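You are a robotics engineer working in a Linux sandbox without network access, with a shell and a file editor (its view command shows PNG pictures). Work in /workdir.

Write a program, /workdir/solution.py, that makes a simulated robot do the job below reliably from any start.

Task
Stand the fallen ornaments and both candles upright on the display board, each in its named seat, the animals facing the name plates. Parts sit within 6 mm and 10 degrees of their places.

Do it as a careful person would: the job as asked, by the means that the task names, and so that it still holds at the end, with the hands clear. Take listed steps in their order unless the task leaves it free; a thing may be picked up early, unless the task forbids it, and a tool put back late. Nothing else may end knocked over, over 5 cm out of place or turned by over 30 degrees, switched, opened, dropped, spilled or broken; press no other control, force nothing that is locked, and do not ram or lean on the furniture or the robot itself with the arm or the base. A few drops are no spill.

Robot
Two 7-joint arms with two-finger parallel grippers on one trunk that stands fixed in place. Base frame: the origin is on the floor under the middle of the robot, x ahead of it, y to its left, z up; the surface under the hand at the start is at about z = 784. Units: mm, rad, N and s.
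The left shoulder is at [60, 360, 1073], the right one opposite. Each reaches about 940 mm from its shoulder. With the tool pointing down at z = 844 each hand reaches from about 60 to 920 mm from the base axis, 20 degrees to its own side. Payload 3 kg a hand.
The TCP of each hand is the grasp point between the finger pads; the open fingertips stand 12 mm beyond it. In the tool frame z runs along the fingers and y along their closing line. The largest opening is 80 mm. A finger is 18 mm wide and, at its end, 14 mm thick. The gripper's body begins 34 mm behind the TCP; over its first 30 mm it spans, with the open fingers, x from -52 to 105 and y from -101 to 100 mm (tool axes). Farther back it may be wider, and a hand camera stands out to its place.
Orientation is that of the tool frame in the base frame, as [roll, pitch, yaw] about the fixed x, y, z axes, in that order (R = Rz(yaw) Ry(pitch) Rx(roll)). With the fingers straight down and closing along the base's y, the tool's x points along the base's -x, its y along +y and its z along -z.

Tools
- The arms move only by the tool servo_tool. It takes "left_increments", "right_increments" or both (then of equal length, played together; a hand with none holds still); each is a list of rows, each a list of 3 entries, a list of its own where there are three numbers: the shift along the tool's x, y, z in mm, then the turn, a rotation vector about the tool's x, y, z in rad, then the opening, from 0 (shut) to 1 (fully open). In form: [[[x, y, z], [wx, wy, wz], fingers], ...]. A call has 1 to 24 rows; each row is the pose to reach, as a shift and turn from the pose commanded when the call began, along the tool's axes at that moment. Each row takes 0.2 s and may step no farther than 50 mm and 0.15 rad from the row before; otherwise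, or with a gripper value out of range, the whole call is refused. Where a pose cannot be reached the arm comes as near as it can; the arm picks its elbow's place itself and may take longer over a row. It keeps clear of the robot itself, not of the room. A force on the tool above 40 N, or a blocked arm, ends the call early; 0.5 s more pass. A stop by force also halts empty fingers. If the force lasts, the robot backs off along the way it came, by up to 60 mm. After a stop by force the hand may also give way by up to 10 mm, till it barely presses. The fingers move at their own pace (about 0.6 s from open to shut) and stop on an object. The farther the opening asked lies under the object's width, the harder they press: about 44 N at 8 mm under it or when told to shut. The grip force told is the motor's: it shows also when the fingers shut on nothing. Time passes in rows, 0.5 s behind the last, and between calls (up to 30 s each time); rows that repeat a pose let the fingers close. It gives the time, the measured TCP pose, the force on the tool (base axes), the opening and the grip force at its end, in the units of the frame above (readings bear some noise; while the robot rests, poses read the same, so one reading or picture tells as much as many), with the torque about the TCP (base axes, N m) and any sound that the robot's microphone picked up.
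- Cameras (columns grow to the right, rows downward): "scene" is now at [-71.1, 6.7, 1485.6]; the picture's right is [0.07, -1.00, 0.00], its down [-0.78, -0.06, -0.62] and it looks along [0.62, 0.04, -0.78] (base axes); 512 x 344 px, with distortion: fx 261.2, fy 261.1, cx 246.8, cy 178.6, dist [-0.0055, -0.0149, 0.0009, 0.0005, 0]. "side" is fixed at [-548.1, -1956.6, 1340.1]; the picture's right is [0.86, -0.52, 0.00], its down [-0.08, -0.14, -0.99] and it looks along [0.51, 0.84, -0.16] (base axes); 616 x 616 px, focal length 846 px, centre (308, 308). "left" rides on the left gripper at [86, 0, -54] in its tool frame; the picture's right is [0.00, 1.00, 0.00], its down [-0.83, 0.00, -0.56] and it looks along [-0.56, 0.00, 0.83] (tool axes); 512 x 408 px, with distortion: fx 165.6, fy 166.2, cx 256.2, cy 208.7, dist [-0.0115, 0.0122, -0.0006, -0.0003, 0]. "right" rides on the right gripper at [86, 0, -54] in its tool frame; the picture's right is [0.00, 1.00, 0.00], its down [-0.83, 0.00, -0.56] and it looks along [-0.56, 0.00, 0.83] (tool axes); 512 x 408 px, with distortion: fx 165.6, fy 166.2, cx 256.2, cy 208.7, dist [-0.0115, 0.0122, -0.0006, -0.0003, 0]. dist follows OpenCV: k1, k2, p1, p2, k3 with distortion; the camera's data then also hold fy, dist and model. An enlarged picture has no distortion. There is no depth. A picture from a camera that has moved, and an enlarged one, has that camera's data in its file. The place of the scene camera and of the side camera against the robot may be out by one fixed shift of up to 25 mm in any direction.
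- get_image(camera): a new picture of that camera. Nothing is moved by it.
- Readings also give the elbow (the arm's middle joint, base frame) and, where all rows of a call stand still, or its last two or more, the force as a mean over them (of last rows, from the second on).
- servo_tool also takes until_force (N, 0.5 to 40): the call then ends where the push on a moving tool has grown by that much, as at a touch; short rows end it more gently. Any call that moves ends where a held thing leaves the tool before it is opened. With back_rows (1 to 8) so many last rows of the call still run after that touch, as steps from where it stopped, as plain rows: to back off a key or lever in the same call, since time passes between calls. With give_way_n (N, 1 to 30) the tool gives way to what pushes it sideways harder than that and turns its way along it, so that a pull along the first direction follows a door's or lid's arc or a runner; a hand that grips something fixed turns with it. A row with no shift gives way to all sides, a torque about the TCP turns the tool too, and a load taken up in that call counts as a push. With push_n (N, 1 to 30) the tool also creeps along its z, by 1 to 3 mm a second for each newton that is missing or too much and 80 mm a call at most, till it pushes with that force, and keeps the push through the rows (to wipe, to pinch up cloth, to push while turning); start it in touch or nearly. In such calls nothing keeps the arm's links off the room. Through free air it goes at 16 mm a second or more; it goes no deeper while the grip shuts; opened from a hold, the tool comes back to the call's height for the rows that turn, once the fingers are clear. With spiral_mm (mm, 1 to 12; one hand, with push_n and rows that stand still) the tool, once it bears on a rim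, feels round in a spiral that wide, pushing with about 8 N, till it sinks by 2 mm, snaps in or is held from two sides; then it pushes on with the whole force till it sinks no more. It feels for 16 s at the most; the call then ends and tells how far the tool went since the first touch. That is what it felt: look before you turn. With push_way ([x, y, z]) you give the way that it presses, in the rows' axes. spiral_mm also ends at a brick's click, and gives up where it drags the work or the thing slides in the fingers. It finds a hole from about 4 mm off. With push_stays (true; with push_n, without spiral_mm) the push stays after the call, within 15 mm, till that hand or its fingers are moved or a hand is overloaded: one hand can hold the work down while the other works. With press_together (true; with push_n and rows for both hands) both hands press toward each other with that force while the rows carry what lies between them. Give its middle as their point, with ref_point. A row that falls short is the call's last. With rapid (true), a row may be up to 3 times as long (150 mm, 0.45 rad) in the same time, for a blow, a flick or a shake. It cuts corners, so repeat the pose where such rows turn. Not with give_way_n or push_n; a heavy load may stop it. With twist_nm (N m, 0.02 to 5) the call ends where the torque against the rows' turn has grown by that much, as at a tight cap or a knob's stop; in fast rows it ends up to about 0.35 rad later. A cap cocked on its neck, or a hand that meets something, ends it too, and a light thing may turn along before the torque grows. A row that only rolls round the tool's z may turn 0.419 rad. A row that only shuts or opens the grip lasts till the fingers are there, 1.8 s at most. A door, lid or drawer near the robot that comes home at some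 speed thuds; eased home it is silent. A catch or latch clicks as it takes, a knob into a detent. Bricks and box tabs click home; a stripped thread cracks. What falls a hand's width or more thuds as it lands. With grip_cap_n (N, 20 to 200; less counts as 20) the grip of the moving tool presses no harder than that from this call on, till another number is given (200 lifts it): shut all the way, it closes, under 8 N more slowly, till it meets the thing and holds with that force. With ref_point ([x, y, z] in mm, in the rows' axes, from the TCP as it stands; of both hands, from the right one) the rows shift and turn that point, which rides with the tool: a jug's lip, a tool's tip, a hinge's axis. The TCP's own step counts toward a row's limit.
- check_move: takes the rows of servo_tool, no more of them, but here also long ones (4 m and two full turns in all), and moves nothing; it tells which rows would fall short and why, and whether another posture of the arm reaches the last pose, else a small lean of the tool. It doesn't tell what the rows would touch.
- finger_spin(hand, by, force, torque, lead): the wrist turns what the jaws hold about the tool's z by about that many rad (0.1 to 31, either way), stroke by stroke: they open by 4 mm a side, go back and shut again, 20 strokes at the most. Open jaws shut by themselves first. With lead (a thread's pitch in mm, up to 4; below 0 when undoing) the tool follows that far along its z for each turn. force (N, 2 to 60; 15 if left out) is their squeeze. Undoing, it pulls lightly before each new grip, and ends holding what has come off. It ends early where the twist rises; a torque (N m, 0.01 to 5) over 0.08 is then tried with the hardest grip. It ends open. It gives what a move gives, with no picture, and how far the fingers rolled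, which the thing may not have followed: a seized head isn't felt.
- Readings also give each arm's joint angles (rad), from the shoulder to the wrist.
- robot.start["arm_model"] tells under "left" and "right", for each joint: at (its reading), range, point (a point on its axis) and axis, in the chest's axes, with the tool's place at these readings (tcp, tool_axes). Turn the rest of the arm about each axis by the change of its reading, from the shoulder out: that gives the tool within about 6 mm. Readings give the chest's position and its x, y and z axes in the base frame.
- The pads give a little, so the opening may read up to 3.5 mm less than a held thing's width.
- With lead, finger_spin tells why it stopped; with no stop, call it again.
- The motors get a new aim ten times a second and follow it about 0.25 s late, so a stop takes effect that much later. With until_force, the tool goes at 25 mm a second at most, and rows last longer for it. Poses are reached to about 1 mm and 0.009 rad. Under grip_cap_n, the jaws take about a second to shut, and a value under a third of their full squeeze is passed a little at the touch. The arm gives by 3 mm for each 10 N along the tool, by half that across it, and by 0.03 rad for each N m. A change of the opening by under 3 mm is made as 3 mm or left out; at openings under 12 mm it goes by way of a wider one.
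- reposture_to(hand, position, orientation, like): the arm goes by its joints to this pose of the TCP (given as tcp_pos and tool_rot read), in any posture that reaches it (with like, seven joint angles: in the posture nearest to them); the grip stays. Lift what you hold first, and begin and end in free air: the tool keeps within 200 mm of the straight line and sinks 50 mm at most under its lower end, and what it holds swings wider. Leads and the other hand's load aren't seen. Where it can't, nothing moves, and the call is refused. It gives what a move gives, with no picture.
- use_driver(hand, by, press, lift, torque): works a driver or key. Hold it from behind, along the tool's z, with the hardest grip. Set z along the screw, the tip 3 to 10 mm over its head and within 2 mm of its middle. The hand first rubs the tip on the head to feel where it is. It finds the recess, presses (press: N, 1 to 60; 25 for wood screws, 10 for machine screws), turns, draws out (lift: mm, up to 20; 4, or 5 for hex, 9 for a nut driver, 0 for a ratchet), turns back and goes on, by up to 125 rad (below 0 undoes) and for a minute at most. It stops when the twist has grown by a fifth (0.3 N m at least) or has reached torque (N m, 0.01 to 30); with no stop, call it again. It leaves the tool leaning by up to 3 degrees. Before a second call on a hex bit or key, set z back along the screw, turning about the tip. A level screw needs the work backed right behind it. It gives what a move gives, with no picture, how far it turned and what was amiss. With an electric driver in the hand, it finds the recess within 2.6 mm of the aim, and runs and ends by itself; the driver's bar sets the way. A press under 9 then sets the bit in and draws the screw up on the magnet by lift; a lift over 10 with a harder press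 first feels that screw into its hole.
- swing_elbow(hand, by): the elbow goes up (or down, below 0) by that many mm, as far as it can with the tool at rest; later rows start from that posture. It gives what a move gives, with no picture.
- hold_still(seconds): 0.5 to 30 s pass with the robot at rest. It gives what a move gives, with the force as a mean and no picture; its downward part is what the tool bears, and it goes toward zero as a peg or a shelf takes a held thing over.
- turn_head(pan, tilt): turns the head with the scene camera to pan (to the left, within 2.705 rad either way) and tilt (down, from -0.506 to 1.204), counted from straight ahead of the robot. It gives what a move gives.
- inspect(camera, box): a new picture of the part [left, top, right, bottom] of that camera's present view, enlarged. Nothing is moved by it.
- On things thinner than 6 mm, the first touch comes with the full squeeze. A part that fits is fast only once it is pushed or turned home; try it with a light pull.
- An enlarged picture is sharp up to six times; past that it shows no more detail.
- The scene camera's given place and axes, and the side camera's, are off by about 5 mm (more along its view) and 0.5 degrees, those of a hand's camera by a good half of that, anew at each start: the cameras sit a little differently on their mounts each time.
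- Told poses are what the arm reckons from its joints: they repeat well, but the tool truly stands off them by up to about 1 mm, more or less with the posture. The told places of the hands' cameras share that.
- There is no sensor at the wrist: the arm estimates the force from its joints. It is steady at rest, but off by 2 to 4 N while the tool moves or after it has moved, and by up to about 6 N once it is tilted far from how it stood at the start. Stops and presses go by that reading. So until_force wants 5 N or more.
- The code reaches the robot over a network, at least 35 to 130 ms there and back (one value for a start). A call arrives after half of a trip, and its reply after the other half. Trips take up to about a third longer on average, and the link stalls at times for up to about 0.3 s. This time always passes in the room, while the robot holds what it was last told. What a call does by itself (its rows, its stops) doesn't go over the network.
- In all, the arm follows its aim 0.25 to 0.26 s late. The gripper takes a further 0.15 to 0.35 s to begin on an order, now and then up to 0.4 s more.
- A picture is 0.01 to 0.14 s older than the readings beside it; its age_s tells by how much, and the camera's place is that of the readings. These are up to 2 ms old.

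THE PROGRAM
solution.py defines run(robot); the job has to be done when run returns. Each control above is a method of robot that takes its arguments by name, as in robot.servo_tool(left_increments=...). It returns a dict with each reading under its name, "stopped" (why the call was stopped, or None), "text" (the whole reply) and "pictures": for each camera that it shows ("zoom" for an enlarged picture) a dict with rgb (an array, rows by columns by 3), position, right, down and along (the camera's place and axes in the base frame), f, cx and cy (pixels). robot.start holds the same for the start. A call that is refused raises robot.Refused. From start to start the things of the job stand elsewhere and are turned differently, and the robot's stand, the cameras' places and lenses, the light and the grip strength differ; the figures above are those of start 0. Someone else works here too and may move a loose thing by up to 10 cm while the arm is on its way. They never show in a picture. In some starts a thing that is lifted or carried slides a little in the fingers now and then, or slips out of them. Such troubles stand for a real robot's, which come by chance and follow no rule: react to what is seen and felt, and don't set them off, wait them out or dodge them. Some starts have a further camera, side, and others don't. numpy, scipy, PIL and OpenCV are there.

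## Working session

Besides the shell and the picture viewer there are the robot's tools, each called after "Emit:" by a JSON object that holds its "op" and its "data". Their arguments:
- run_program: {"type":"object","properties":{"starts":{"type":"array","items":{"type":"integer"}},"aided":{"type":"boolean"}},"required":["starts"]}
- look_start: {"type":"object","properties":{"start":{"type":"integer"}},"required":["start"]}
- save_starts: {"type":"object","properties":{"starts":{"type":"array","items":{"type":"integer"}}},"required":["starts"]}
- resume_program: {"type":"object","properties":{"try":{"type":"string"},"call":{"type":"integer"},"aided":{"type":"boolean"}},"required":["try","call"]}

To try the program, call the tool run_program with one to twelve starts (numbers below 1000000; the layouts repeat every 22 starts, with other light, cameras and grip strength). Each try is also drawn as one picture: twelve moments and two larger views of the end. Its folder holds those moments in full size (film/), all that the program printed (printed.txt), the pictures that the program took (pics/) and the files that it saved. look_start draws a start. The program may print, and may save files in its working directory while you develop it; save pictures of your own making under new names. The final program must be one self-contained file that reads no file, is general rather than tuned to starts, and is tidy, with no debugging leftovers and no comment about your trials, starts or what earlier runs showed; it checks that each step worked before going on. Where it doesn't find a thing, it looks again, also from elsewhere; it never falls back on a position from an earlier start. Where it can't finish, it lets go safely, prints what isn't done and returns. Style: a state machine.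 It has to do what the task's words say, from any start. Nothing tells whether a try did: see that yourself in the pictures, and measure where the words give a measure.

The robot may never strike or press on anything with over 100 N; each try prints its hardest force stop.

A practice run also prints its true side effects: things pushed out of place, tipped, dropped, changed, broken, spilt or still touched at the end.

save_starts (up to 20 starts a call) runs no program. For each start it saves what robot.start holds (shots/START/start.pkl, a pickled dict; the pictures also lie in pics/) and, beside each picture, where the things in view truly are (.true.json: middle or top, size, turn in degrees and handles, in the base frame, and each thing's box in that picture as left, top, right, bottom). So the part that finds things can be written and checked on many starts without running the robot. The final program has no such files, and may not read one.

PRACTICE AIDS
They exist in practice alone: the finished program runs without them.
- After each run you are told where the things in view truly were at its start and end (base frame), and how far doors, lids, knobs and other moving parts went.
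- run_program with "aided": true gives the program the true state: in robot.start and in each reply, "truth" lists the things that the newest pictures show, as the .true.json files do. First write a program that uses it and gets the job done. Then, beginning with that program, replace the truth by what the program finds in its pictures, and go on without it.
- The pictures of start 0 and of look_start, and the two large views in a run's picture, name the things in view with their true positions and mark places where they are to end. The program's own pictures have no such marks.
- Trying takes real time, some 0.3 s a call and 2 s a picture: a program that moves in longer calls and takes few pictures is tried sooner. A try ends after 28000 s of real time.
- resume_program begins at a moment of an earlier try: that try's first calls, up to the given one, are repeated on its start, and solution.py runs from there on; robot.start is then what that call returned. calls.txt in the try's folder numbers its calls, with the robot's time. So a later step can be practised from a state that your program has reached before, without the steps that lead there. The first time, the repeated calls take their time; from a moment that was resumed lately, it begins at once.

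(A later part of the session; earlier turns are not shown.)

View /workdir/viz/m.png

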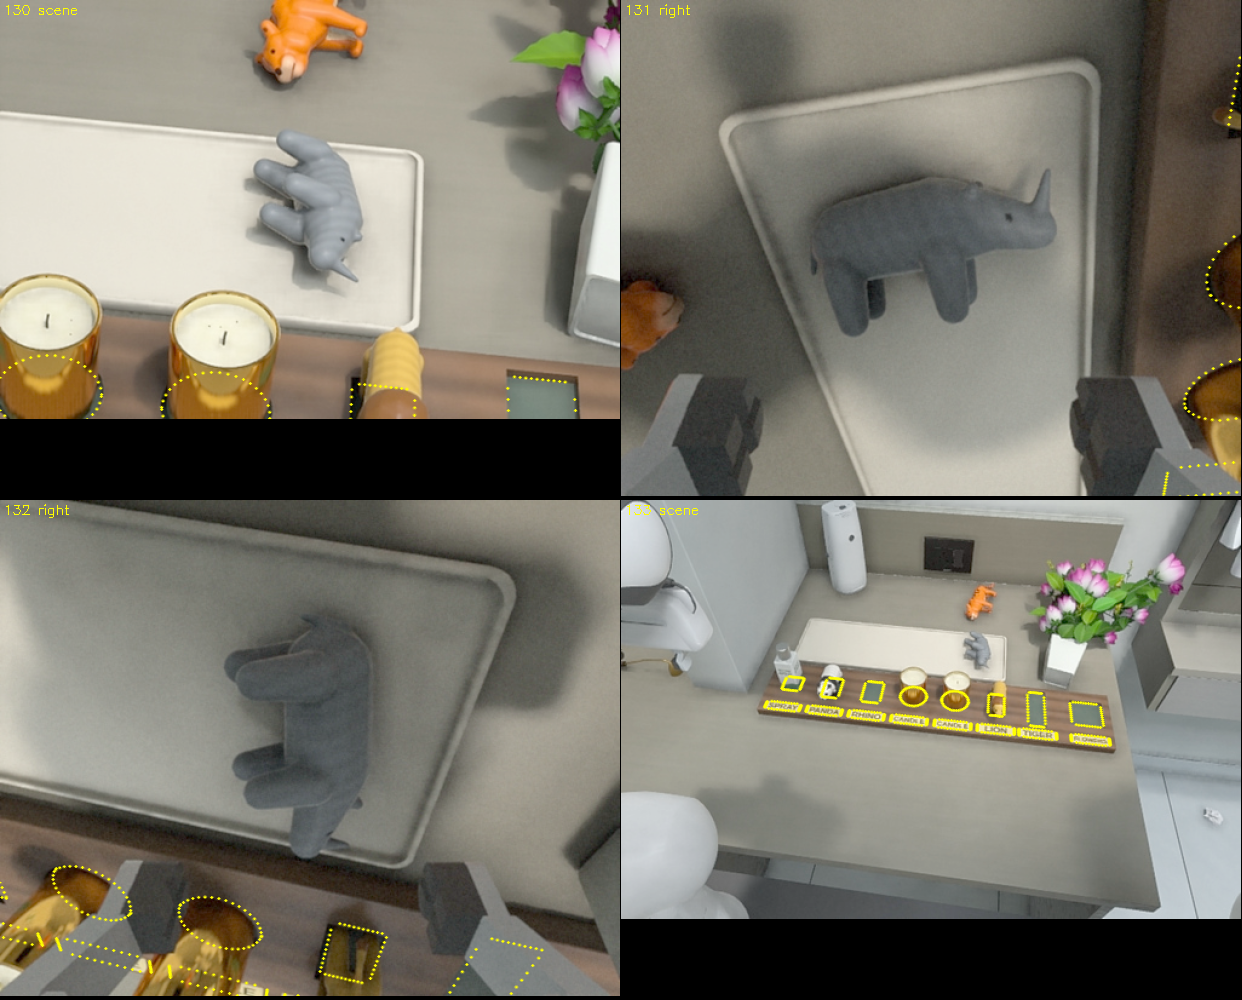

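```bash
cd /workdir && ls runs/026_start13/film runs/026_start8/film; sed -n 606,628p runs/026_start13/calls.txt; sed -n '399,406p;860,875p;884,900p;920,950p' runs/026_start8/log.txt | cut -c1-200 | sed 's/  */ /g'
```

```text
runs/026_start13/film:
00_0s.png
01_41s.png
02_90s.png
03_128s.png
04_178s.png
05_282s.png
06_390s.png
07_602s.png
08_706s.png
09_830s.png
10_1024s.png
11_1161s.png

runs/026_start8/film:
00_0s.png
01_51s.png
02_103s.png
03_189s.png
04_295s.png
05_462s.png
06_685s.png
07_848s.png
08_1042s.png
09_1355s.png
10_1669s.png
11_2027s.png
606 1020.8 s servo_tool
607 1023.7 s servo_tool
608 1025.6 s servo_tool
609 1027.4 s servo_tool
610 1031.0 s servo_tool
611 1032.9 s servo_tool
612 1034.2 s servo_tool
613 1038.8 s reposture_to
614 1041.3 s servo_tool
615 1044.0 s servo_tool
616 1046.1 s reposture_to
617 1048.4 s reposture_to
618 1051.3 s reposture_to
619 1053.1 s reposture_to
620 1055.3 s reposture_to
621 1059.0 s reposture_to
622 1059.8 s servo_tool
623 1059.9 s inspect
624 1060.0 s inspect
625 1063.1 s servo_tool
626 1063.2 s inspect
627 1063.3 s inspect
628 1064.5 s servo_tool
 TROUBLE the flowers does not go into its seat
recover flowers call 643 view 210 t 1018 real 1121
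lift flowers call 646 view 210 t 1025 real 1129
route flowers call 646 view 210 t 1025 real 1129
 plan flowers right place cost 3.1 [ 319. 4. 840. -124. -87. -147.] None
place flowers call 646 view 210 t 1025 real 1129
 stop 647 reposture_to right stopped (right hand): the force on the tool passed its limit at 40 N ( [334.6 -91.8 870. ] [ 2.1 -0.8 -2.6]
 TROUBLE stopped (right hand): the force on the tool passed its limit at 40 N (the readings are from after the stop); the commanded pose is now the measured one
 board [398] [-0.93 2.41 0.69 -0.01 -0. -0.92] 0.32
 board [399] [-4.82 1.83 0.58 0. 0. 1.33] 0.31
 locate tiger [399, 398] [0.74 0.73] moved [2.95 0.57] err[-0. -0.3 -0.9] tilt 88/87 yaw 160/160.0
 locate flowers [401, 400] [0.81 0.5 ] moved [ 7.43 10.89] err[ -35.1 -52.4 -122.1] tilt 0/0 yaw -174/101.0
 plan flowers right shift cost 1.7 [ 308. 144. 848. -180. -80. 6.] at [19. -0. 64.] lean 80 w 72
pick flowers call 1194 view 402 t 1651 real 1962
 locate flowers [402, 401, 400] [0.88 0.23 0.62] moved [4.21 4.81] err[ -36.5 -48.6 -123.3] tilt 0/0 yaw -169/101.0
 grip off [ 1.1 -0.1 0.4 0.3 0.2 -0.1] force [2.6, 1.4, -0.6]
 grip 70.0 71.7 41.9 [2.1, 1.6, -0.7]
shift flowers call 1204 view 403 t 1671 real 1974
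recover flowers call 1209 view 403 t 1681 real 1982
survey flowers call 1209 view 403 t 1681 real 1982
 TROUBLE the right hand fell short
recover call 1214 view 403 t 1686 real 1984
survey call 1214 view 403 t 1686 real 1984
 board [404] [ 0. 0. 0. 0. 0. -0.] 0.0
 board [411] [-3.29 1.84 0.44 0. 0. 1.14] 0.25
 locate tiger [411, 410] [0.73 0.77] moved [1.09 0.47] err[ 0. -0.9 -0.1] tilt 88/87 yaw 160/160.0
 locate flowers [413, 412] [0.81 0.59] moved [3.56 0.42] err[ -40.1 -47.9 -124.5] tilt 0/0 yaw -169/101.0
 plan flowers left shift cost 1.6 [274. 118. 846. 30. -90. 161.] at [19. -0. 64.] lean 90 w 72
pick flowers call 1233 view 414 t 1738 real 2048
 locate flowers [414, 413, 412] [0.91 0.3 0.69] moved [2.69 0.57] err[ -38. -49. -125.8] tilt 0/0 yaw -169/101.0
 grip off [ 0.1 -1. 0.4 0.1 0.2 -0.1] force [-0.8, -3.2, 3.3]
 grip 69.4 72.3 41.8 [0.8, -2.2, 2.7]
shift flowers call 1239 view 415 t 1752 real 2058
recover flowers call 1244 view 415 t 1762 real 2066
survey flowers call 1244 view 415 t 1762 real 2066
 TROUBLE the left hand fell short
recover call 1250 view 415 t 1767 real 2070
survey call 1250 view 415 t 1767 real 2070
 TROUBLE the left hand fell short
recover call 1256 view 415 t 1771 real 2073
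survey call 1256 view 415 t 1771 real 2073
route lion call 1284 view 425 t 1841 real 2164
abandon lion call 1284 view 425 t 1841 real 2165
 stop 1285 servo_tool left stopped in row 15 (left hand): the force on the tool changed by as muc [527.9 -29.7 821.9] [-0.1 -1.3 2.2]
 stop 1286 servo_tool left stopped in row 3 (left hand): the force on the tool changed by as much [528. -29.8 821.9] [-0.2 -1.8 1.7]
 TROUBLE there was no way on for the lion
recover lion call 1288 view 425 t 1850 real 2173
survey lion call 1288 view 425 t 1850 real 2173
 board [426] [ 0. 0. 0. 0. 0. -0.] 0.0
 board [427] [ 0. 0. 0. 0. 0. -0.] 0.0
 board [428] [ 0. 0. 0. 0. 0. -0.] 0.0
 board [429] [ 0. 0. 0. 0. 0. -0.] 0.0
 panda SEAT; rhino SEAT; lion [501. -26. 817.]; spray SEAT; candle SEAT; candle [ 365. -173. 816.]; tiger [ 495. -103. 818.]; flowers [280. 90. 821.]
choose call 1295 view 430 t 1856 real 2180
 board [430] [ 3.1 1.42 0.28 0. 0. -0.8 ] 0.39
 board [431] [-1.58 1.47 0.32 -0. 0. -0.4 ] 0.4
 locate lion [431, 430] [0.85 0.64] moved [1.59 1.55] err[ 0.9 -1.8 1.3] tilt 85/85 yaw -175/-175.0
 board [432] [ 4.74 1.51 -0.02 0. -0. -1.52] 0.38
 board [433] [-3.89 1.91 0.59 0. 0. 1.32] 0.27
 locate tiger [433, 432] [0.74 0.74] moved [0.35 0.19] err[-0. -0.6 0. ] tilt 88/87 yaw 160/160.0
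 plan lion left lay cost 19.9 [528. -32. 822. 175. 10. 4.] at [-20. 5. 24.] lean 80 w 50
pick lion call 1301 view 434 t 1866 real 2229
 board [434] [-4.65 2.18 0.98 0.01 0. 0.1 ] 0.36
 locate lion [434, 431, 430] [0.84 0.8 0.62] moved [0.8 0.97] err[ 0.7 -1.1 1.3] tilt 86/85 yaw -175/-175.0
 grip off [ 0. 0.2 -0.2 -0. -0.1 -0.2] force [-0.2, -1.5, 2.9]
 grip 48.4 49.5 42.5 [-0.2, -1.6, 2.9]
lift lion call 1308 view 435 t 1912 real 2255
route lion call 1309 view 435 t 1914 real 2257
 plan lion left place cost 4.6 [372. 332. 803. 174. 10. 94.] None
place lion call 1309 view 435 t 1914 real 2258
 TROUBLE no clear way for the left hand
recover lion call 1309 view 435 t 1914 real 2260
```

```bash
cd /workdir && cat > /tmp/blk.py <<'EOF'
d=load_rec('026_start13'); 
for i in (191,192,193):
    r=d['views'][i]
    for n,h in r['hands'].items(): print(i,n,six(h[0]).round(),h[1],h[2],h[3])
c=cell_at(d,192,13); print(c.hands['left'].home)
r=d['views'][192]; L,R=c.hands['left'],c.hands['right']
# reconstruct
pot=r['hands']['left'][4]; sh=SHAPES['flowers']
g=[x for x in sh.grasps if np.allclose(x.tool[:3,3],[19,0,64],atol=1) and abs(x.lean-80)<1]
tk=min([pot@x.tool for x in g],key=lambda t:difference(t,r['hands']['right'][0])[1])
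q=R.arm.follow(r['hands']['right'][2],tk[None])[0]; c.robot.set('right',tk,q); c.robot.r['right_width']=70
lt=backed(r['hands']['left'][0],70); ql=L.arm.follow(r['hands']['left'][2],lt[None])[0]; c.robot.set('left',lt,ql); c.readings.update(c.robot.r)
R.load=c.things[-1]; R.grasp=Grasp(inverse(pot)@tk,72); ob=c.obstacles(L)
way=[L.joints]+L.find_way(L.home,ob)
for a,b in zip(way,way[1:]):
    J=np.linspace(a,b,12); T=L.arm.outline(J)[0]
    for j,t,gp in zip(J,T,L.gap(J,ob,80)): print(j,six(t).round(),round(gp))
EOF
tools/run.sh /tmp/blk.py 2>&1 | grep -v -i warn
```

```text
191 left [369.  11. 964.  72.  24.  21.] 70.1 [ 2.55  1.4  -1.07  2.82 -2.37  1.47 -3.06] flowers
191 right [ 452.  -58.  974.   98.  -29. -137.] 80.0 [ 0.27  0.46 -0.01  2.    1.05  1.81 -0.48] None
192 left [369.  11. 964.  72.  24.  21.] 70.1 [ 2.55  1.4  -1.07  2.82 -2.37  1.47 -3.06] flowers
192 right [ 452.  -58.  974.   98.  -29. -137.] 80.0 [ 0.27  0.46 -0.01  2.    1.05  1.81 -0.48] None
193 left [ 640. -191.  947.  180.   42.   60.] 80.0 [ 0.52  0.98  0.18  1.    0.64  1.18 -1.74] None
193 right [ 530. -402.  902.  180.  -80.   90.] 68.6 [-0.53  0.51  0.04  2.11  1.04  1.64  0.46] flowers
[-0.21 -1.01 -0.02  2.85 -0.02  1.3  -0.22]
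[ 2.59  1.35 -0.87  2.95 -2.18  1.58 -3.06] [336.  70. 944.  72.  24.  21.] 26
[ 2.56  1.27 -0.87  2.95 -2.12  1.59 -3.08] [334.  73. 950.  67.  27.  21.] 24
[ 2.54  1.19 -0.87  2.95 -2.06  1.61 -3.1 ] [333.  78. 957.  62.  30.  21.] 24
[ 2.52  1.11 -0.87  2.95 -2.    1.62 -3.12] [333.  84. 963.  58.  33.  21.] 25
[ 2.5   1.03 -0.87  2.95 -1.95  1.64 -3.14] [333.  91. 969.  53.  36.  22.] 27
[ 2.48  0.95 -0.87  2.95 -1.89  1.66 -3.16] [333.  99. 975.  48.  38.  22.] 30
[ 2.45  0.87 -0.87  2.94 -1.83  1.67 -3.18] [333. 109. 980.  44.  41.  23.] 34
[ 2.43  0.79 -0.87  2.94 -1.77  1.69 -3.2 ] [334. 119. 985.  39.  44.  24.] 32
[ 2.41  0.72 -0.87  2.94 -1.71  1.7  -3.22] [334. 131. 989.  35.  47.  25.] 27
[ 2.39  0.64 -0.87  2.94 -1.65  1.72 -3.24] [334. 143. 992.  30.  50.  26.] 26
[ 2.37  0.56 -0.87  2.94 -1.6   1.73 -3.26] [333. 156. 994.  26.  53.  28.] 27
[ 2.34  0.48 -0.87  2.94 -1.54  1.75 -3.28] [331. 169. 995.  23.  56.  30.] 32
[ 2.34  0.48 -0.87  2.94 -1.54  1.75 -3.28] [331. 169. 995.  23.  56.  30.] 32
[ 2.24  0.34 -0.82  2.93 -1.49  1.74 -3.09] [333. 186. 980.  -6.  66.   6.] 36
[ 2.13  0.21 -0.78  2.93 -1.45  1.72 -2.9 ] [332. 198. 970. -48.  65. -31.] 40
[ 2.02  0.07 -0.73  2.92 -1.41  1.71 -2.71] [331. 208. 965. -75.  54. -52.] 33
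[ 1.91 -0.07 -0.68  2.92 -1.37  1.69 -2.52] [331. 215. 966. -89.  39. -57.] 24
[ 1.81 -0.21 -0.63  2.91 -1.33  1.68 -2.33] [331. 220. 971. -97.  23. -55.] 26
[ 1.7  -0.34 -0.59  2.9  -1.29  1.66 -2.14] [ 333.  226.  982. -104.    7.  -50.] 33
[ 1.59 -0.48 -0.54  2.9  -1.24  1.65 -1.95] [ 337.  233.  998. -111.   -9.  -41.] 28
[ 1.48 -0.62 -0.49  2.89 -1.2   1.63 -1.77] [ 341.  242. 1018. -120.  -24.  -29.] 44
[ 1.38 -0.75 -0.44  2.89 -1.16  1.62 -1.58] [ 346.  254. 1042. -134.  -37.  -11.] 77
[ 1.27 -0.89 -0.4   2.88 -1.12  1.61 -1.39] [ 349.  270. 1070. -153.  -45.   13.] 74
[ 1.16 -1.03 -0.35  2.87 -1.08  1.59 -1.2 ] [ 350.  290. 1100. -177.  -47.   42.] 62
[ 1.16 -1.03 -0.35  2.87 -1.08  1.59 -1.2 ] [ 350.  290. 1100. -177.  -47.   42.] 62
[ 1.04 -1.03 -0.32  2.87 -0.98  1.56 -1.11] [ 343.  310. 1094.  178.  -42.   57.] 51
[ 0.91 -1.02 -0.29  2.87 -0.88  1.54 -1.02] [ 336.  328. 1088.  174.  -38.   70.] 43
[ 0.79 -1.02 -0.26  2.87 -0.79  1.51 -0.93] [ 328.  343. 1084.  172.  -33.   82.] 40
[ 0.66 -1.02 -0.23  2.87 -0.69  1.48 -0.84] [ 321.  355. 1080.  170.  -28.   95.] 34
[ 0.54 -1.02 -0.2   2.86 -0.6   1.46 -0.75] [ 315.  366. 1077.  170.  -23.  107.] 28
[ 0.41 -1.02 -0.17  2.86 -0.5   1.43 -0.66] [ 310.  375. 1075.  170.  -18.  119.] 29
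[ 0.29 -1.01 -0.14  2.86 -0.4   1.4  -0.57] [ 307.  383. 1075.  171.  -14.  131.] 26
[ 0.16 -1.01 -0.11  2.86 -0.31  1.38 -0.48] [ 306.  391. 1075.  172.  -10.  143.] 34
[ 0.04 -1.01 -0.08  2.86 -0.21  1.35 -0.4 ] [ 306.  400. 1076.  174.   -6.  155.] 50
[-0.09 -1.01 -0.05  2.85 -0.12  1.32 -0.31] [ 307.  409. 1077.  177.   -3.  167.] 45
[-0.21 -1.01 -0.02  2.85 -0.02  1.3  -0.22] [ 310.  420. 1080. -180.    0. -180.] 43
```

View /workdir/runs/026_start13/film/10_1024s.png

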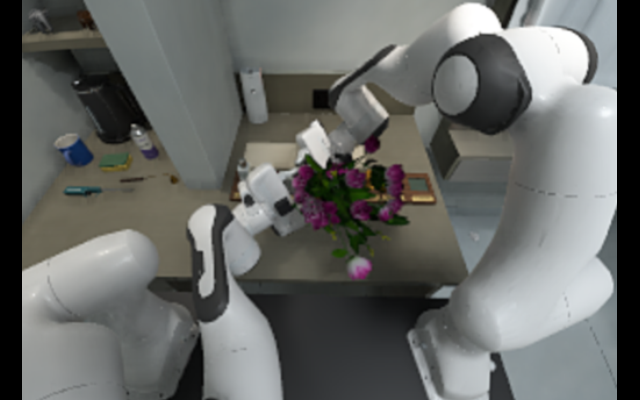

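```bash
cd /workdir && cp -r src /tmp/src_bak_026 && PYTHONPATH=tools python3 - <<'EOF'
from sub import *
sub('src/10_geometry.py','''def pose(rotation=None''','''def euler(matrix):
    """Roll, pitch and yaw."""
    yaw = math.atan2(matrix[1, 0], matrix[0, 0])
    rest = turn(Z, -yaw / DEG) @ matrix
    return [math.atan2(-rest[1, 2], rest[1, 1]), math.atan2(-rest[2, 0], rest[0, 0]), yaw]


def pose(rotation=None''')
sub('src/30_arm.py','''self.in_view = Boxes(fingers + palm)''','''self.in_view = Boxes(fingers + [(same, (-20, -101, -46), (14, 101, -35.5))])''')
sub('src/30_arm.py','''        palm = [(same, (-20, -101, -46), (20, 101, -34))]
        body = [(same, (-25''','''        body = [(same, (-20, -101, -46), (20, 101, -34)),
                (same, (-25''')
sub('src/30_arm.py','Boxes(fingers + palm + body)','Boxes(fingers + body)')

# motion
between('src/40_hand.py','    def hop(self','    def park(self','''    def hop(self, a, b, tool=None):
        """Goes from posture to posture, in pieces so short that the tool stays near the straight line of each.

        Returns False if the arm has taken another posture on the way.
        """
        tools = self.arm.outline(np.linspace(a, b, 11))[0]
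        places, target = tools[:, :3, 3], tools[-1] if tool is None else tool
        astray = np.linalg.norm(places - np.linspace(places[0], places[-1], 11), axis=1).max()
        if astray < 100 and places[:, 2].min() > places[[0, -1], 2].min() - 30 and np.abs(b - a)[:6].max() < LONGEST_HOP:
            try:
                self.check(self.cell.call("reposture_to", hand=self.name, position=target[:3, 3].tolist(),
                                          orientation=euler(target[:3, :3]), like=b.tolist()))
                if departs(self.tool, target, 8, 5):
                    raise Trouble(f"the {self.name} hand did not arrive")
                return np.abs(self.joints - b).max() < 0.3
            except Refusal:
                if np.abs(b - a).max() < 0.3:
                    self.line(target)
                    return np.abs(self.joints - b).max() < 0.3
        return self.hop(a, (a + b) / 2) and self.hop((a + b) / 2, b, tool)

    def travel(self, goal, tool=None):
        """Goes through free air to a posture. One that it fails to reach is shunned from then on."""
        self.withdraw()
        self.travelled = self.cell.readings["time_s"]
        target = self.arm.outline(goal[None])[0][0] if tool is None else tool
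        try:
            for _ in range(4):
                way = [self.joints] + self.find_way(goal, self.cell.obstacles(self))
                if all(self.hop(a, b, tool if b is way[-1] else None) for a, b in zip(way, way[1:])) \\
                        or not departs(self.tool, target, 8, 5):
                    return
            raise Trouble(f"the {self.name} arm does not keep to its way")
        except Trouble:
            self.shunned = np.vstack([self.shunned, goal])
            raise

''')
sub('src/40_hand.py','FREE_GAP = 18.0\n','FREE_GAP = 18.0\nLONGEST_HOP = 0.9\n')
between('src/40_hand.py','    def withdraw(self','    def settle(self','''    def withdraw(self):
        """Leaves a tight place by the straight ways that have the most room. A load first rises above the board."""
        obstacles, load = self.cell.obstacles(self), self.load_balls()
        for _ in range(5):
            low = self.load and self.load.shape.lowest(self.load_pose) < self.cell.board[2, 3] + 4
            if not low and self.gap(self.joints[None], obstacles, self.width, load)[0] > FREE_GAP:
                return
            tool, options = self.tool, []
            back, inward = -tool[:3, 2], unit((self.arm.shoulder - tool[:3, 3]) * (1, 0.3, 0))
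            ways = [Z, Z + 0.4 * inward, Z + inward]
            if load is None or back[2] > 0.3:
                ways += [back, back + Z, 3 * back + Z, back + inward]
            for way, toll in zip(unit(ways), (0, 0.1, 0.2, 0.05, 0.1, 0.1, 0.2)):
                tools = np.array([shifted(tool, way * distance) for distance in (3, 8, 15, 22, 30, 40, 50)[:5 if low else 7]])
                path = self.arm.follow(self.joints, tools)
                if path is not None:
                    options.append((np.exp(-self.gap(path, obstacles, self.width, load) / 8).sum() + toll, tools[-1]))
            if not options:
                return
            self.line((options[0] if low else min(options, key=lambda one: one[0]))[1], 6, PULL_N)

''')

# pot edges
sub('src/50_camera.py','"band": (-1, 0, 0)}','"band": (-1, 0, 0), "foot": (-1, -1, 0)}')
sub('src/54_finder.py','''    leaves = move_balls(frame, shape.foliage)
    seen''','''    if shape.leafy and is_upright(frame):
        kinds = np.where(apply(inverse(frame), points)[:, 2] < 4, "foot", kinds)
    leaves = move_balls(frame, shape.foliage)
    seen''')
sub('src/52_board.py','np.linspace(-0.75, 0.75, 10)','np.linspace(-0.84, 0.84, 11)')
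sub('src/52_board.py','seen.sum() < 20','seen.sum() < 12')
sub('src/66_search.py','''    cell, pot_alone = camera.cell, shape.leafy and camera.hand
    view = camera.look([(*apply(frame, Z * 40), 100) if pot_alone else (*apply(frame, shape.centre), shape.radius + 35)])
    if cell.on_board(frame[:3, 3]):''','''    pot_alone = shape.leafy and camera.hand
    view = camera.look([(*apply(frame, Z * 40), 100) if pot_alone else (*apply(frame, shape.centre), shape.radius + 35)])
    return anchored(camera.cell, view, shape, frame)


def anchored(cell, view, shape, frame):
    if cell.on_board(frame[:3, 3]):''')
EOF
cat > /tmp/potfit.py <<'EOF'
sh=SHAPES['flowers']; ims=[]
for run in ('026_start0','026_start1','026_start13'):
    d=load_rec(run); V=d['views']
    idx=[i for i,r in enumerate(V) if r.get('fitted',(0,))[0]=='flowers']
    for i in idx[::2][:13]:
        c=cell_at(d,i); vs=[d['view'](i),d['view'](i+1)]; h=V[i+1]['cam']; tool=V[i]['hands'][h][0]; bel=V[i]['hands'][h][4]
        if not is_upright(bel): continue
        sft=[]
        for v in vs:
            v.told=camera_frame(v.rec['picture']); e=v.told; anchored(c,v,sh,bel); sft.append((apply(v.told@inverse(e),bel[:3,3])-bel[:3,3]).round(1))
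        tr=[t for t in V[i+1]['truth'] if 'flower' in t['name']][0]; scr=c.screens()
        print(run,i,*sft,'true tilt',tr['tilt'])
        for name,use in (('both',vs),('own ',vs[1:])):
            out=[]
            for re in (NEAR_SEARCH,WIDE_SEARCH):
                f=fit(sh,bel,use,HELD_PLAY,scr,re,backed(tool,-PAD_MIDDLE)); out.append((np.array([agreement(sh,f,v,scr) for v in vs]),f))
            sc,f=max(out,key=lambda o:o[0].sum())
            print('     ',name,sc,'in seat',six(inverse(nearest(SEATS[-1].poses(c.board),f))@f).round(1),'truth mid',apply(inverse(f),tr['centre']).round(0))
EOF
tools/run.sh /tmp/potfit.py
```

```text
026_start0 173 [1.2 0.6 0.9] [-0. -0.  0.] true tilt 1
      both [0.45 0.71] in seat [ 3.  -0.6 46.7 -1.1 -1.2  0.7] truth mid [-44. -43. 165.]
      own  [0.41 0.77] in seat [ 2.6  0.2 48.  -0.  -1.   0.5] truth mid [-44. -41. 164.]
026_start0 175 [1.1 0.3 0.6] [-0. -0.  0.] true tilt 4
      both [0.34 0.7 ] in seat [-0.1 -0.4 15.5 -0.8  1.5 -0.2] truth mid [-44. -44. 165.]
      own  [0.19 0.76] in seat [-0.4 -0.5 16.8 -0.4  1.6 -0.3] truth mid [-44. -43. 164.]
026_start0 177 [ 0.6 -0.3  0.6] [ 0.  0. -0.] true tilt 4
      both [0.59 0.73] in seat [-0.8  0.2  4.3 -0.1  2.  -0. ] truth mid [-43. -44. 163.]
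      own  [0.44 0.78] in seat [-1.1 -0.3  6.1 -0.6  2.3  0.1] truth mid [-44. -44. 161.]
026_start0 179 [ 0.  0. -0.] [ 0. -0.  0.] true tilt 3
      both [0.56 0.71] in seat [ 1.8  0.1 15.   1.1 -0.8  1.5] truth mid [-43. -44. 165.]
      own  [0.51 0.76] in seat [ 1.5  0.6 16.9  1.5 -0.5  1.2] truth mid [-43. -43. 163.]
026_start0 181 [-0.  -0.4  0.5] [-0. -0.  0.] true tilt 3
      both [0.45 0.75] in seat [ 1.7  1.2  5.1  1.3 -1.   1.5] truth mid [-44. -43. 162.]
      own  [0.43 0.79] in seat [ 1.8  0.2  6.6 -0.1 -0.7  1.7] truth mid [-46. -46. 159.]
026_start1 197 [0. 0. 0.] [ 0. -0.  0.] true tilt 9
      both [0.5  0.19] in seat [-243.1 -143.7  118.7    0.6   10.     4. ] truth mid [-51. -38. 163.]
      own  [0.49 0.4 ] in seat [-236.3 -143.4  111.6    1.5    4.1   -0.6] truth mid [-38. -37. 174.]
026_start1 199 [1.1 1.  0.6] [ 0. -0.  0.] true tilt 0
      both [0.38 0.69] in seat [ 2.3 -0.3 46.8 -0.5 -2.  -0.2] truth mid [-42. -42. 164.]
      own  [0.21 0.8 ] in seat [ 1.9 -0.2 47.8  0.2 -2.  -0.3] truth mid [-42. -40. 163.]
026_start1 201 [ 0.  0. -0.] [0. 0. 0.] true tilt 1
      both [0.45 0.7 ] in seat [-0.4  0.1 15.9 -0.1 -0.8  0.3] truth mid [-42. -41. 165.]
      own  [0.29 0.79] in seat [-0.8 -0.7 16.9 -0.3 -0.7  0.4] truth mid [-42. -41. 164.]
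026_start1 203 [0.7 0.4 0.2] [ 0. -0.  0.] true tilt 7
      both [0.44 0.77] in seat [-3.6  1.2  8.2  0.1  4.6  0.5] truth mid [-43. -44. 160.]
      own  [0.41 0.84] in seat [-3.6 -0.3  9.3 -0.8  4.7  0.4] truth mid [-43. -44. 158.]
026_start1 210 [0.5 0.1 0.2] [ 0. -0.  0.] true tilt 6
      both [0.46 0.75] in seat [-7.   0.  48.2 -0.3  3.7 -0.5] truth mid [-42. -41. 163.]
      own  [0.57 0.74] in seat [-8.6  3.  43.7 11.5  3.8 -2.3] truth mid [-39.  -9. 174.]
026_start1 212 [-0.  0.  0.] [0. 0. 0.] true tilt 11
      both [0.47 0.65] in seat [-384.3 -204.1   34.2    5.2    3.7   17.4] truth mid [-43. -45. 161.]
      own  [0.52 0.67] in seat [-381.  -209.4   33.3    0.8    2.3   18.8] truth mid [-42. -50. 159.]
026_start1 214 [0. 0. 0.] [ 0. -0.  0.] true tilt 7
      both [0.49 0.59] in seat [-380.8 -210.4    6.     2.1    4.6   26.3] truth mid [-45. -37. 163.]
      own  [0.46 0.69] in seat [-380.4 -227.4    3.6   -8.5    7.6   27.3] truth mid [-47. -51. 156.]
026_start1 216 [1.1 1.  0.5] [ 0. -0.  0.] true tilt 5
      both [0.45 0.77] in seat [-1.6  0.8 46.3 -0.6  2.8 -0. ] truth mid [-42. -43. 163.]
      own  [0.39 0.83] in seat [-1.2 -0.7 48.7 -1.7  2.9  0.2] truth mid [-43. -45. 159.]
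026_start1 218 [1.4 1.4 0.4] [0. 0. 0.] true tilt 4
      both [0.41 0.66] in seat [ 0.3 -1.2 14.9 -0.8  1.5 -0.2] truth mid [-42. -43. 164.]
      own  [0.37 0.83] in seat [ 0.3 -2.1 18.2 -1.3  1.7  0.2] truth mid [-43. -43. 160.]
026_start1 220 [0.8 0.4 0.2] [-0.  0.  0.] true tilt 3
      both [0.44 0.79] in seat [-0.8  1.3  7.1  0.6  1.2  0.9] truth mid [-44. -43. 160.]
      own  [0.33 0.83] in seat [-1.  -0.1  7.5 -0.3  1.2  0.6] truth mid [-43. -44. 159.]
026_start1 222 [1.2 0.8 0.5] [ 0. -0.  0.] true tilt 2
      both [0.55 0.6 ] in seat [-2.1  1.1 45.9 -0.   1.8  0.1] truth mid [ 14. -39. 148.]
      own  [0.55 0.63] in seat [-2.9 10.3 47.   7.4  2.5 -2.9] truth mid [ 15. -28. 152.]
026_start1 224 [0.9 0.2 0.4] [ 0. -0. -0.] true tilt 4
      both [0.56 0.63] in seat [-0.8  1.8 46.9  0.9  1.4 -0.8] truth mid [ 11. -39. 147.]
      own  [0.54 0.63] in seat [-0.8  2.4 47.3  1.   1.5 -1.4] truth mid [ 12. -39. 147.]
026_start1 226 [0.6 0.1 0.4] [-0. -0.  0.] true tilt 5
      both [0.58 0.62] in seat [-0.1  1.6 46.2  1.2  0.3 -0.7] truth mid [ 11. -37. 148.]
      own  [0.57 0.63] in seat [ 0.   1.7 45.9  1.5  0.  -0.9] truth mid [ 12. -36. 148.]
026_start13 193 [ 0.9 -0.9  0.7] [ 1.2 -0.8  0.2] true tilt 6
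      both [0.44 0.61] in seat [-4.  -1.2 44.1 -0.5  2.7  3.5] truth mid [-63. -29. 166.]
      own  [0.53 0.74] in seat [-7.2 11.8 47.3 11.8  3.2 -2.6] truth mid [-57. -11. 169.]
026_start13 195 [ 1.  -0.7  0.5] [ 0. -0. -0.] true tilt 6
      both [0.34 0.69] in seat [ 1.4 -1.4 18.8 -1.3 -1.6 -0.5] truth mid [-40. -29. 174.]
      own  [0.42 0.75] in seat [ 0.4 -2.4 17.4 -1.8 -1.7 -0.6] truth mid [-38. -30. 175.]
026_start13 197 [ 0.4 -1.4  0.3] [-0.  0.  0.] true tilt 0
      both [0.47 0.76] in seat [-0.2  0.2  5.3 -0.7 -1.   0.9] truth mid [-47. -43. 159.]
      own  [0.49 0.76] in seat [-0.  -0.4  5.1 -1.5 -1.   0.8] truth mid [-47. -45. 158.]
```

```bash
cd /workdir && cat > /tmp/pv.py <<'EOF'
sh=SHAPES['flowers']; ims=[]
for a in sys.argv[1:]:
    run,i=a.split(':'); i=int(i); d=load_rec(run); V=d['views']
    c=cell_at(d,i); vs=[d['view'](i),d['view'](i+1)]; h=V[i+1]['cam']; tool=V[i]['hands'][h][0]; bel=V[i]['hands'][h][4]; scr=c.screens()
    p,n,k=board_edges(c.board,vs[1].eye); s=vs[1].sees(p,scr+[move_balls(bel,sh.balls)]); print(s.sum(),calibrate(c.board,[vs[1]],NEARBY_PLAY,FIXED,scr+[move_balls(bel,sh.balls)])[1])
    f=fit(sh,bel,vs,HELD_PLAY,scr,NEAR_SEARCH,backed(tool,-PAD_MIDDLE))
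    for v in vs:
        im=v.rgb[:,:,::-1].copy(); im=(255*(im/255.)**.55).astype(np.uint8)
        q,nn,m=visible_outline(sh,f,v,scr); u=v.pixels(q); lo,hi=np.maximum(u.min(0)-25,0).astype(int),np.minimum(u.max(0)+35,v.size).astype(int)
        kk=min(700/(hi-lo)[0],500/(hi-lo)[1]); im=cv2.resize(im[lo[1]:hi[1],lo[0]:hi[0]],None,fx=kk,fy=kk,interpolation=cv2.INTER_CUBIC)
        for pts,col in ((q[::2],(255,0,255)),(p[s] if v is vs[1] else p[:0],(0,255,255))):
          for w in ((v.pixels(pts)-lo+.5)*kk-.5): cv2.circle(im,tuple(np.clip(w*8,-9999,9999).astype(int)),8,col,-1,cv2.LINE_AA,3)
        ims.append(np.pad(im,((0,501-im.shape[0]),(0,701-im.shape[1]),(0,0))))
cv2.imwrite('/workdir/viz/m.png',np.vstack([np.hstack(ims[i:i+2]) for i in range(0,len(ims),2)]))
EOF
tools/run.sh /tmp/pv.py 026_start1:199 026_start0:175 && echo ok
```

```text
6 0.0
1 0.0
ok
```

View /workdir/viz/m.png

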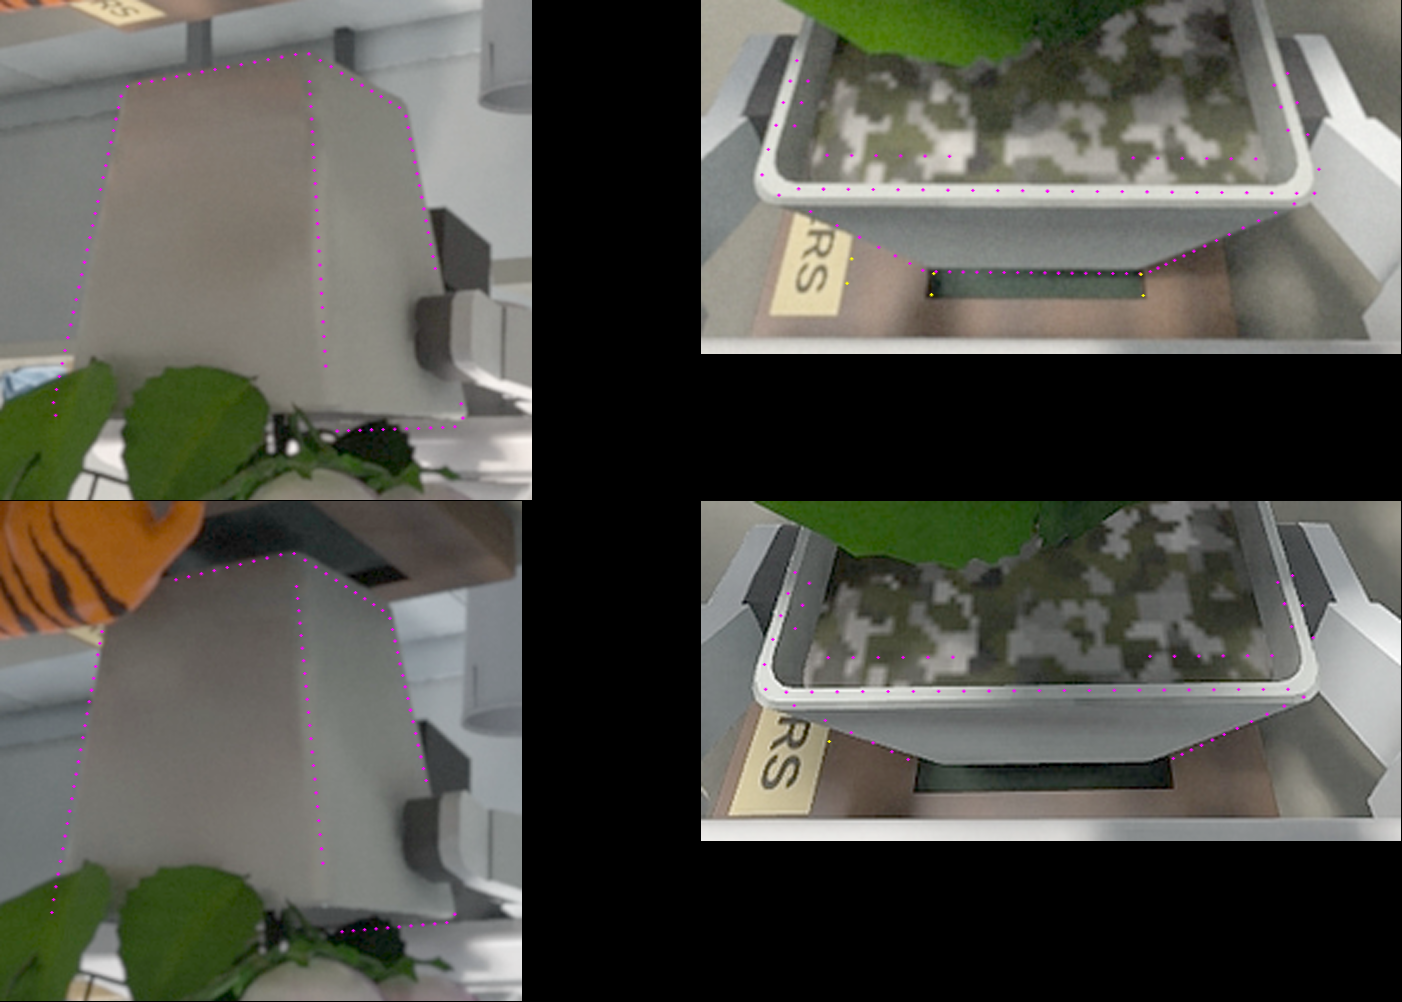

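```bash
cd /workdir && PYTHONPATH=tools python3 - <<'EOF'
from sub import *
sub('dev/offline.py',"v=View(cams[r['cam']],p,r['boxes'],r['balls'])","v=View(cams[r['cam']],p,[b for n,h in r['hands'].items() for b in (Gripper.at(h[1]).in_view if n==r['cam'] else Gripper.at(h[1]).boxes).moved(h[0])],r['balls'])")
EOF
cat > /tmp/pb.py <<'EOF'
OLD=SHAPES['flowers']
def make(P):
    a,b,zt,ho,hi,ca,cb=P; r=2.
    side=[([(ca,ca,8),(cb,cb,72)],[X,Y],"corner"),([(ho,-31,zt-1),(ho,31,zt-1)],[X,Z],"band"),([(hi,31,zt),(hi,-31,zt)],[Z],"inner")]
    cr=[(e@turn(Z,y),f@turn(Z,y),k) for y in range(0,360,90) for e,f,k in side]
    return Shape([("white",SQUARE,[(a-r,0,r,r),(b-r,0,zt-r,r)])],"leaf",((0,0),),[],folds=4,creases=cr,foliage=[tuple(x) for x in OLD.foliage])
OUTWARD_MIXES['inner']=(-1,0,0)
P=np.array([27.,36.,78.8,36.3,34.3,26.9,34.7]); data=[]
for run in ('026_start0','026_start1','026_start13','026_start8'):
    d=load_rec(run); V=d['views']
    idx=[i for i,r in enumerate(V) if r.get('fitted',(0,))[0]=='flowers']
    for i in idx[::2]:
        if (run,i) in(('026_start13',193),('026_start13',195)) or (run=='026_start1' and i>221) or (run=='026_start8' and i>190): continue
        c=cell_at(d,i); vs=[d['view'](i),d['view'](i+1)]; h=V[i+1]['cam']; tool=V[i]['hands'][h][0]; bel=V[i]['hands'][h][4]
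        for v in vs:
            v.told=camera_frame(v.rec['picture']); e=v.told
            if run!='026_start8': anchored(c,v,OLD,bel)
            v.sft=(apply(v.told@inverse(e),bel[:3,3])-bel[:3,3]).round(1)
        tr=[t for t in V[i+1]['truth'] if 'flower' in t['name']][0]; scr=c.screens()
        if run=='026_start8' and c.on_board(bel[:3,3]): continue
        sh=make(P); out=[fit(sh,g,vs,HELD_PLAY,scr,re,backed(tool,-3)) for g in (bel,V[i]['fitted'][1]) for re in(NEAR_SEARCH,WIDE_SEARCH)]
        f=max(out,key=lambda f:sum(agreement(sh,f,v,scr) for v in vs))
        data.append(dict(tag=(run[4:],i),vs=vs,f=f,tr=tr,scr=scr,off=np.array([518,round((c.board[1,3]-5)/10)*10+5,801])-c.board[:3,3],s=np.zeros((2,3))))
M=np.array([-48.5,-41.5,164.]); M0=M.copy(); P0=P.copy()
for it,reach in enumerate((2,1.5,1.2,1,1,1)):
    sh=make(P); n=10+12*len(data); A=[]; B=[]; stats={}
    def add(row,val,sd): A.append(np.atleast_2d(row)/np.reshape(sd,(-1,1))); B.append(np.atleast_1d(val)/sd)
    add(np.eye(n)[:7],P0-P,np.full(7,2.)); add(np.eye(n)[7:10],M0-M,np.full(3,1.))
    for j,D in enumerate(data):
        f=D['f']; o=10+12*j
        for k,v in enumerate(D['vs']):
            g=shifted(f,D['s'][k]); p,nn,kind=sh.outline(g,v.eye); own=apply(inverse(g),p)
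            if is_upright(g): kind=np.where(own[:,2]<3,'foot',kind)
            s=v.sees(p,[*D['scr'],move_balls(g,sh.foliage)])&~v.camera.cell.in_board(p); p,nn,kind,own=p[s],nn[s],kind[s],own[s]
            add(np.eye(n)[o+6+3*k:o+9+3*k],-D['s'][k],np.full(3,.7 if v.sft.any() else 1.5))
            if len(p)<10: continue
            off,cl=v.edges(p,nn,reach,np.array([OUTWARD_MIXES.get(x,(0,0,0)) for x in kind])); w=robust(off,cl,reach,40)/(.1+np.linalg.norm(p[0]-v.eye)/700)
            no=nn@g[:3,:3]; out=own*(1,1,0)/np.abs(own[:,:2]).max(1,keepdims=True); no_=(no*out).sum(1); t=np.clip((own[:,2]-2)/(P[2]-4),0,1); sil=np.isin(kind,('white','foot'))
            row=np.zeros((len(p),n)); row[:,0]=sil*no_*(1-t); row[:,1]=sil*no_*t; row[:,2]=no[:,2]*np.where(sil,t,kind!='corner')
            row[:,3]=(kind=='band')*no_; row[:,4]=(kind=='inner')*no_; row[:,5]=(kind=='corner')*no_*(1-t); row[:,6]=(kind=='corner')*no_*t
            row[:,o:o+6]=sensitivity(g,p,nn); row[:,o+6+3*k:o+9+3*k]=nn
            add(row,off,1/np.maximum(w,1e-6))
            cls=np.where(sil,np.where(own[:,2]<3,'foot',np.where(own[:,2]>P[2]-3,'top','side')),kind)
            for c_ in set(cls):
                m=(cls==c_); g_=m&(cl>.4)
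                if m.sum()>8: stats.setdefault((str(c_),k),[]).append((np.median(off[g_]) if g_.sum()>5 else np.nan,g_.sum()/m.sum()))
        mid=apply(f,M); row=np.zeros((3,n)); row[:,7:10]=f[:3,:3]; row[:,o:o+6]=sensitivity(f,np.tile(mid,(3,1)),np.eye(3))
        D['res']=D['tr']['centre']-D['off']-mid; add(row,D['res'],np.full(3,1.2)*max(1,np.linalg.norm(D['res'])/6))
        tilt=math.acos(f[2,2]); D['tilt']=(round(tilt/DEG,1),D['tr']['tilt'])
        if D['tr']['tilt']>2 and tilt>DEG:
            row=np.zeros(n); row[o+3:o+6]=unit(np.cross(Z,f[:3,2]))@f[:3,:3]; add(row,D['tr']['tilt']*DEG-tilt,.5*DEG)
    A_=np.vstack(A); x=np.linalg.lstsq(A_,np.concatenate(B),rcond=None)[0]; P+=x[:7]; M+=x[7:10]
    for j,D in enumerate(data): D['f']=D['f']@twist(x[10+12*j:16+12*j]); D['s']+=x[16+12*j:22+12*j].reshape(2,3)
    print(P,M)
print(np.sqrt(np.diag(np.linalg.inv(A_.T@A_)))[:10])
for D in data: print(D['tag'],D['res'].round(1),D['tilt'],[v.sft for v in D['vs']],D['s'].ravel().round(1),np.array([agreement(sh,D['f'],v,D['scr']) for v in D['vs']]))
for k in sorted(stats): r=np.array(stats[k]); print(k,len(r),np.nanpercentile(r[:,0],(25,50,75)),'clear',r[:,1].mean().round(2))
EOF
tools/run.sh /tmp/pb.py 2>&1 | sed 's/array//g; s/  */ /g'
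```

```text
[27.01 36.01 79.78 35.92 34.45 26.78 33.8 ] [-46.63 -41.9 161.53]
[26.94 35.97 80.3 35.75 34.54 26.7 33.32] [-46.71 -41.83 161.72]
[26.89 35.95 80.58 35.62 34.62 26.59 33.15] [-46.92 -41.8 161.88]
[26.85 35.94 80.89 35.54 34.64 26.44 33. ] [-47.12 -41.85 162.02]
[26.81 35.92 81.22 35.48 34.64 26.32 32.77] [-47.27 -41.91 162.16]
[26.77 35.93 81.47 35.43 34.63 26.23 32.47] [-47.37 -41.93 162.29]
[0.04 0.04 0.12 0.05 0.05 0.34 0.46 0.3 0.3 0.3 ]
('start0', 159) [ 0.1 0.3 -0.3] (83.3, 84) [([ 0., -0., 0.]), ([-0., -0., 0.])] [-0.7 0.3 -0.5 0.5 -0.7 1.1] [0.84 0.36]
('start0', 161) [-0. 0.6 -0.6] (83.8, 84) [([ 0., 0., -0.]), ([ 0., -0., -0.])] [-0.5 0.2 -0.3 0.6 -1. 1.2] [0.84 0.33]
('start0', 163) [-0.3 0.8 -0.5] (83.2, 83) [([-0., 0., -0.]), ([ 0., -0., -0.])] [-0.6 -0. -0.3 0.9 -1.1 1.1] [0.82 0.4 ]
('start0', 171) [-1.1 1.3 0.7] (59.6, 60) [([-0., -0., 0.]), ([0., 0., 0.])] [ 1.3 -0.5 -0.9 0.3 -1.6 -0.3] [0.61 0.44]
('start0', 173) [-0.1 -0.5 0.3] (0.6, 1) [([1.2, 0.6, 0.9]), ([-0., -0., 0.])] [ 0.1 0.1 -0.5 -0.3 0.6 1.5] [0.5 0.58]
('start0', 175) [-1.1 0.2 0.8] (2.7, 4) [([1.1, 0.3, 0.6]), ([ 0.4, -1.8, -0.3])] [ 0.2 0.2 -1.4 0.1 -0.3 1.1] [0.49 0.81]
('start0', 177) [-0.4 -0. -0.3] (3.2, 4) [([ 0.6, -0.3, 0.6]), ([ 1.1, -2.2, -0. ])] [-0.3 0.4 -0.6 0.4 -0.4 0.7] [0.55 0.79]
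('start0', 179) [0.1 0.2 0.1] (2.3, 3) [([ 0., 0., -0.]), ([ 0.5, -1.7, -0.3])] [-1.2 -0.3 -2.8 0.2 -0. 0.6] [0.44 0.8 ]
('start0', 181) [-1. 0.3 0.4] (2.2, 3) [([-0. , -0.4, 0.5]), ([ 3.6, -1.7, -0.1])] [-1.5 0.4 -0.7 1.8 -0.5 0.5] [0.26 0.66]
('start1', 197) [ 0.6 -0.2 0.1] (9.7, 9) [([0., 0., 0.]), ([ 0., -0., 0.])] [-0.5 1.9 -2.5 -0.4 -1.6 2.4] [0.61 0.25]
('start1', 199) [-0.1 -0.5 -0.3] (1.6, 0) [([1.1, 1. , 0.6]), ([ 0.6, -3.4, -0.3])] [-0.1 0.2 -1. 0.1 -0.1 1.1] [0.53 0.77]
('start1', 201) [ 0.2 -0.1 -0. ] (0.8, 1) [([ 0., 0., -0.]), ([ 0.8, -3.4, -0.3])] [-0.8 -0.1 -2.4 0.1 0.1 0.5] [0.39 0.8 ]
('start1', 203) [ -2.5 -36. -1.4] (9.8, 7) [([0.7, 0.4, 0.2]), ([ 0., -0., 0.])] [-0.2 0.1 0.1 1. 1.3 -0.4] [0.47 0.59]
('start1', 210) [-0.7 -0.2 -1.4] (4.7, 6) [([0.5, 0.1, 0.2]), ([ 0.5, -3.5, -0.3])] [ 0.1 -0.1 -0.4 0.1 0.1 0.9] [0.54 0.8 ]
('start1', 212) [ 0.8 -1.1 -0.1] (10.1, 11) [([-0., 0., 0.]), ([0., 0., 0.])] [ 0. 0.5 -1.2 -1.3 1.2 1.3] [0.56 0.46]
('start1', 214) [ 2.7 -0.7 -0.3] (5.7, 7) [([0., 0., 0.]), ([ 0., -0., 0.])] [-1.8 -0.3 -0.7 -2. 1.3 1.2] [0.72 0.5 ]
('start1', 216) [-0.5 -1.9 -0.3] (3.5, 5) [([1.1, 1. , 0.5]), ([ 0., -0., 0.])] [ 0.3 0.2 -0.3 -0.5 2. 1.6] [0.55 0.48]
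('start1', 218) [-0.8 -0.3 -0.6] (2.5, 4) [([1.4, 1.4, 0.4]), ([ 1., -4., -0.])] [ 0. 0.6 -1.2 0.2 -0.5 1.4] [0.5 0.79]
('start1', 220) [ 1.6 -0.6 -0.5] (1.8, 3) [([0.8, 0.4, 0.2]), ([-0., 0., 0.])] [-0.4 -0.4 -0.1 -0.5 2.7 1.2] [0.48 0.55]
('start13', 179) [-0.9 0.3 0.5] (80.2, 81) [([ 0., -0., 0.]), ([ 0., -0., -0.])] [ 1. -0. -0.1 0.1 -0.4 -0.6] [0.68 0.49]
('start13', 181) [-0.2 1. 2.6] (80.5, 79) [([0., 0., 0.]), ([ 0., 0., -0.])] [-0.1 -0.5 -2.1 0.4 -1. -1.7] [0.55 0.38]
('start13', 183) [-0.3 -0.2 0.6] (83.8, 84) [([-0., 0., 0.]), ([ 0., 0., -0.])] [ 0.2 0.6 -0.5 0.1 -0.2 -0.3] [0.58 0.56]
('start13', 191) [-9.2 1.5 -6.2] (57.1, 60) [([-0., -0., -0.]), ([ 0., -0., 0.])] [ 2.3 3.1 1.3 1.6 -3.7 1.3] [0.47 0.25]
('start13', 197) [-0.3 1.2 -2. ] (0.8, 0) [([ 0.4, -1.4, 0.3]), ([ 0.6, -0.9, -0.3])] [-0.1 0.2 0.1 0.2 -0.6 0.5] [0.56 0.76]
('start8', 153) [ 2.1 -0.7 -0.4] (6.2, 7) [([-0., -0., 0.]), ([ 0., -0., -0.])] [-1.9 0.1 -0. -1.3 1. 0.7] [0.57 0.42]
('band', 0) 8 [0.16 0.26 0.54] clear 0.3
('band', 1) 15 [-0.02 -0.01 0. ] clear 0.96
('corner', 0) 17 [-0.46 -0.23 0. ] clear 0.79
('foot', 0) 21 [-0.04 0.34 0.62] clear 0.67
('foot', 1) 21 [-0.03 0. 0.02] clear 0.82
('inner', 0) 7 [-0.08 0.04 0.11] clear 0.42
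('inner', 1) 15 [-0.04 -0.03 0.03] clear 0.55
('side', 0) 25 [-0.14 -0.07 0.02] clear 0.92
('side', 1) 21 [0.08 0.15 0.21] clear 0.93
('top', 0) 25 [-0.2 -0.12 0.04] clear 0.85
('top', 1) 20 [-0.23 -0.19 -0.03] clear 0.97
```

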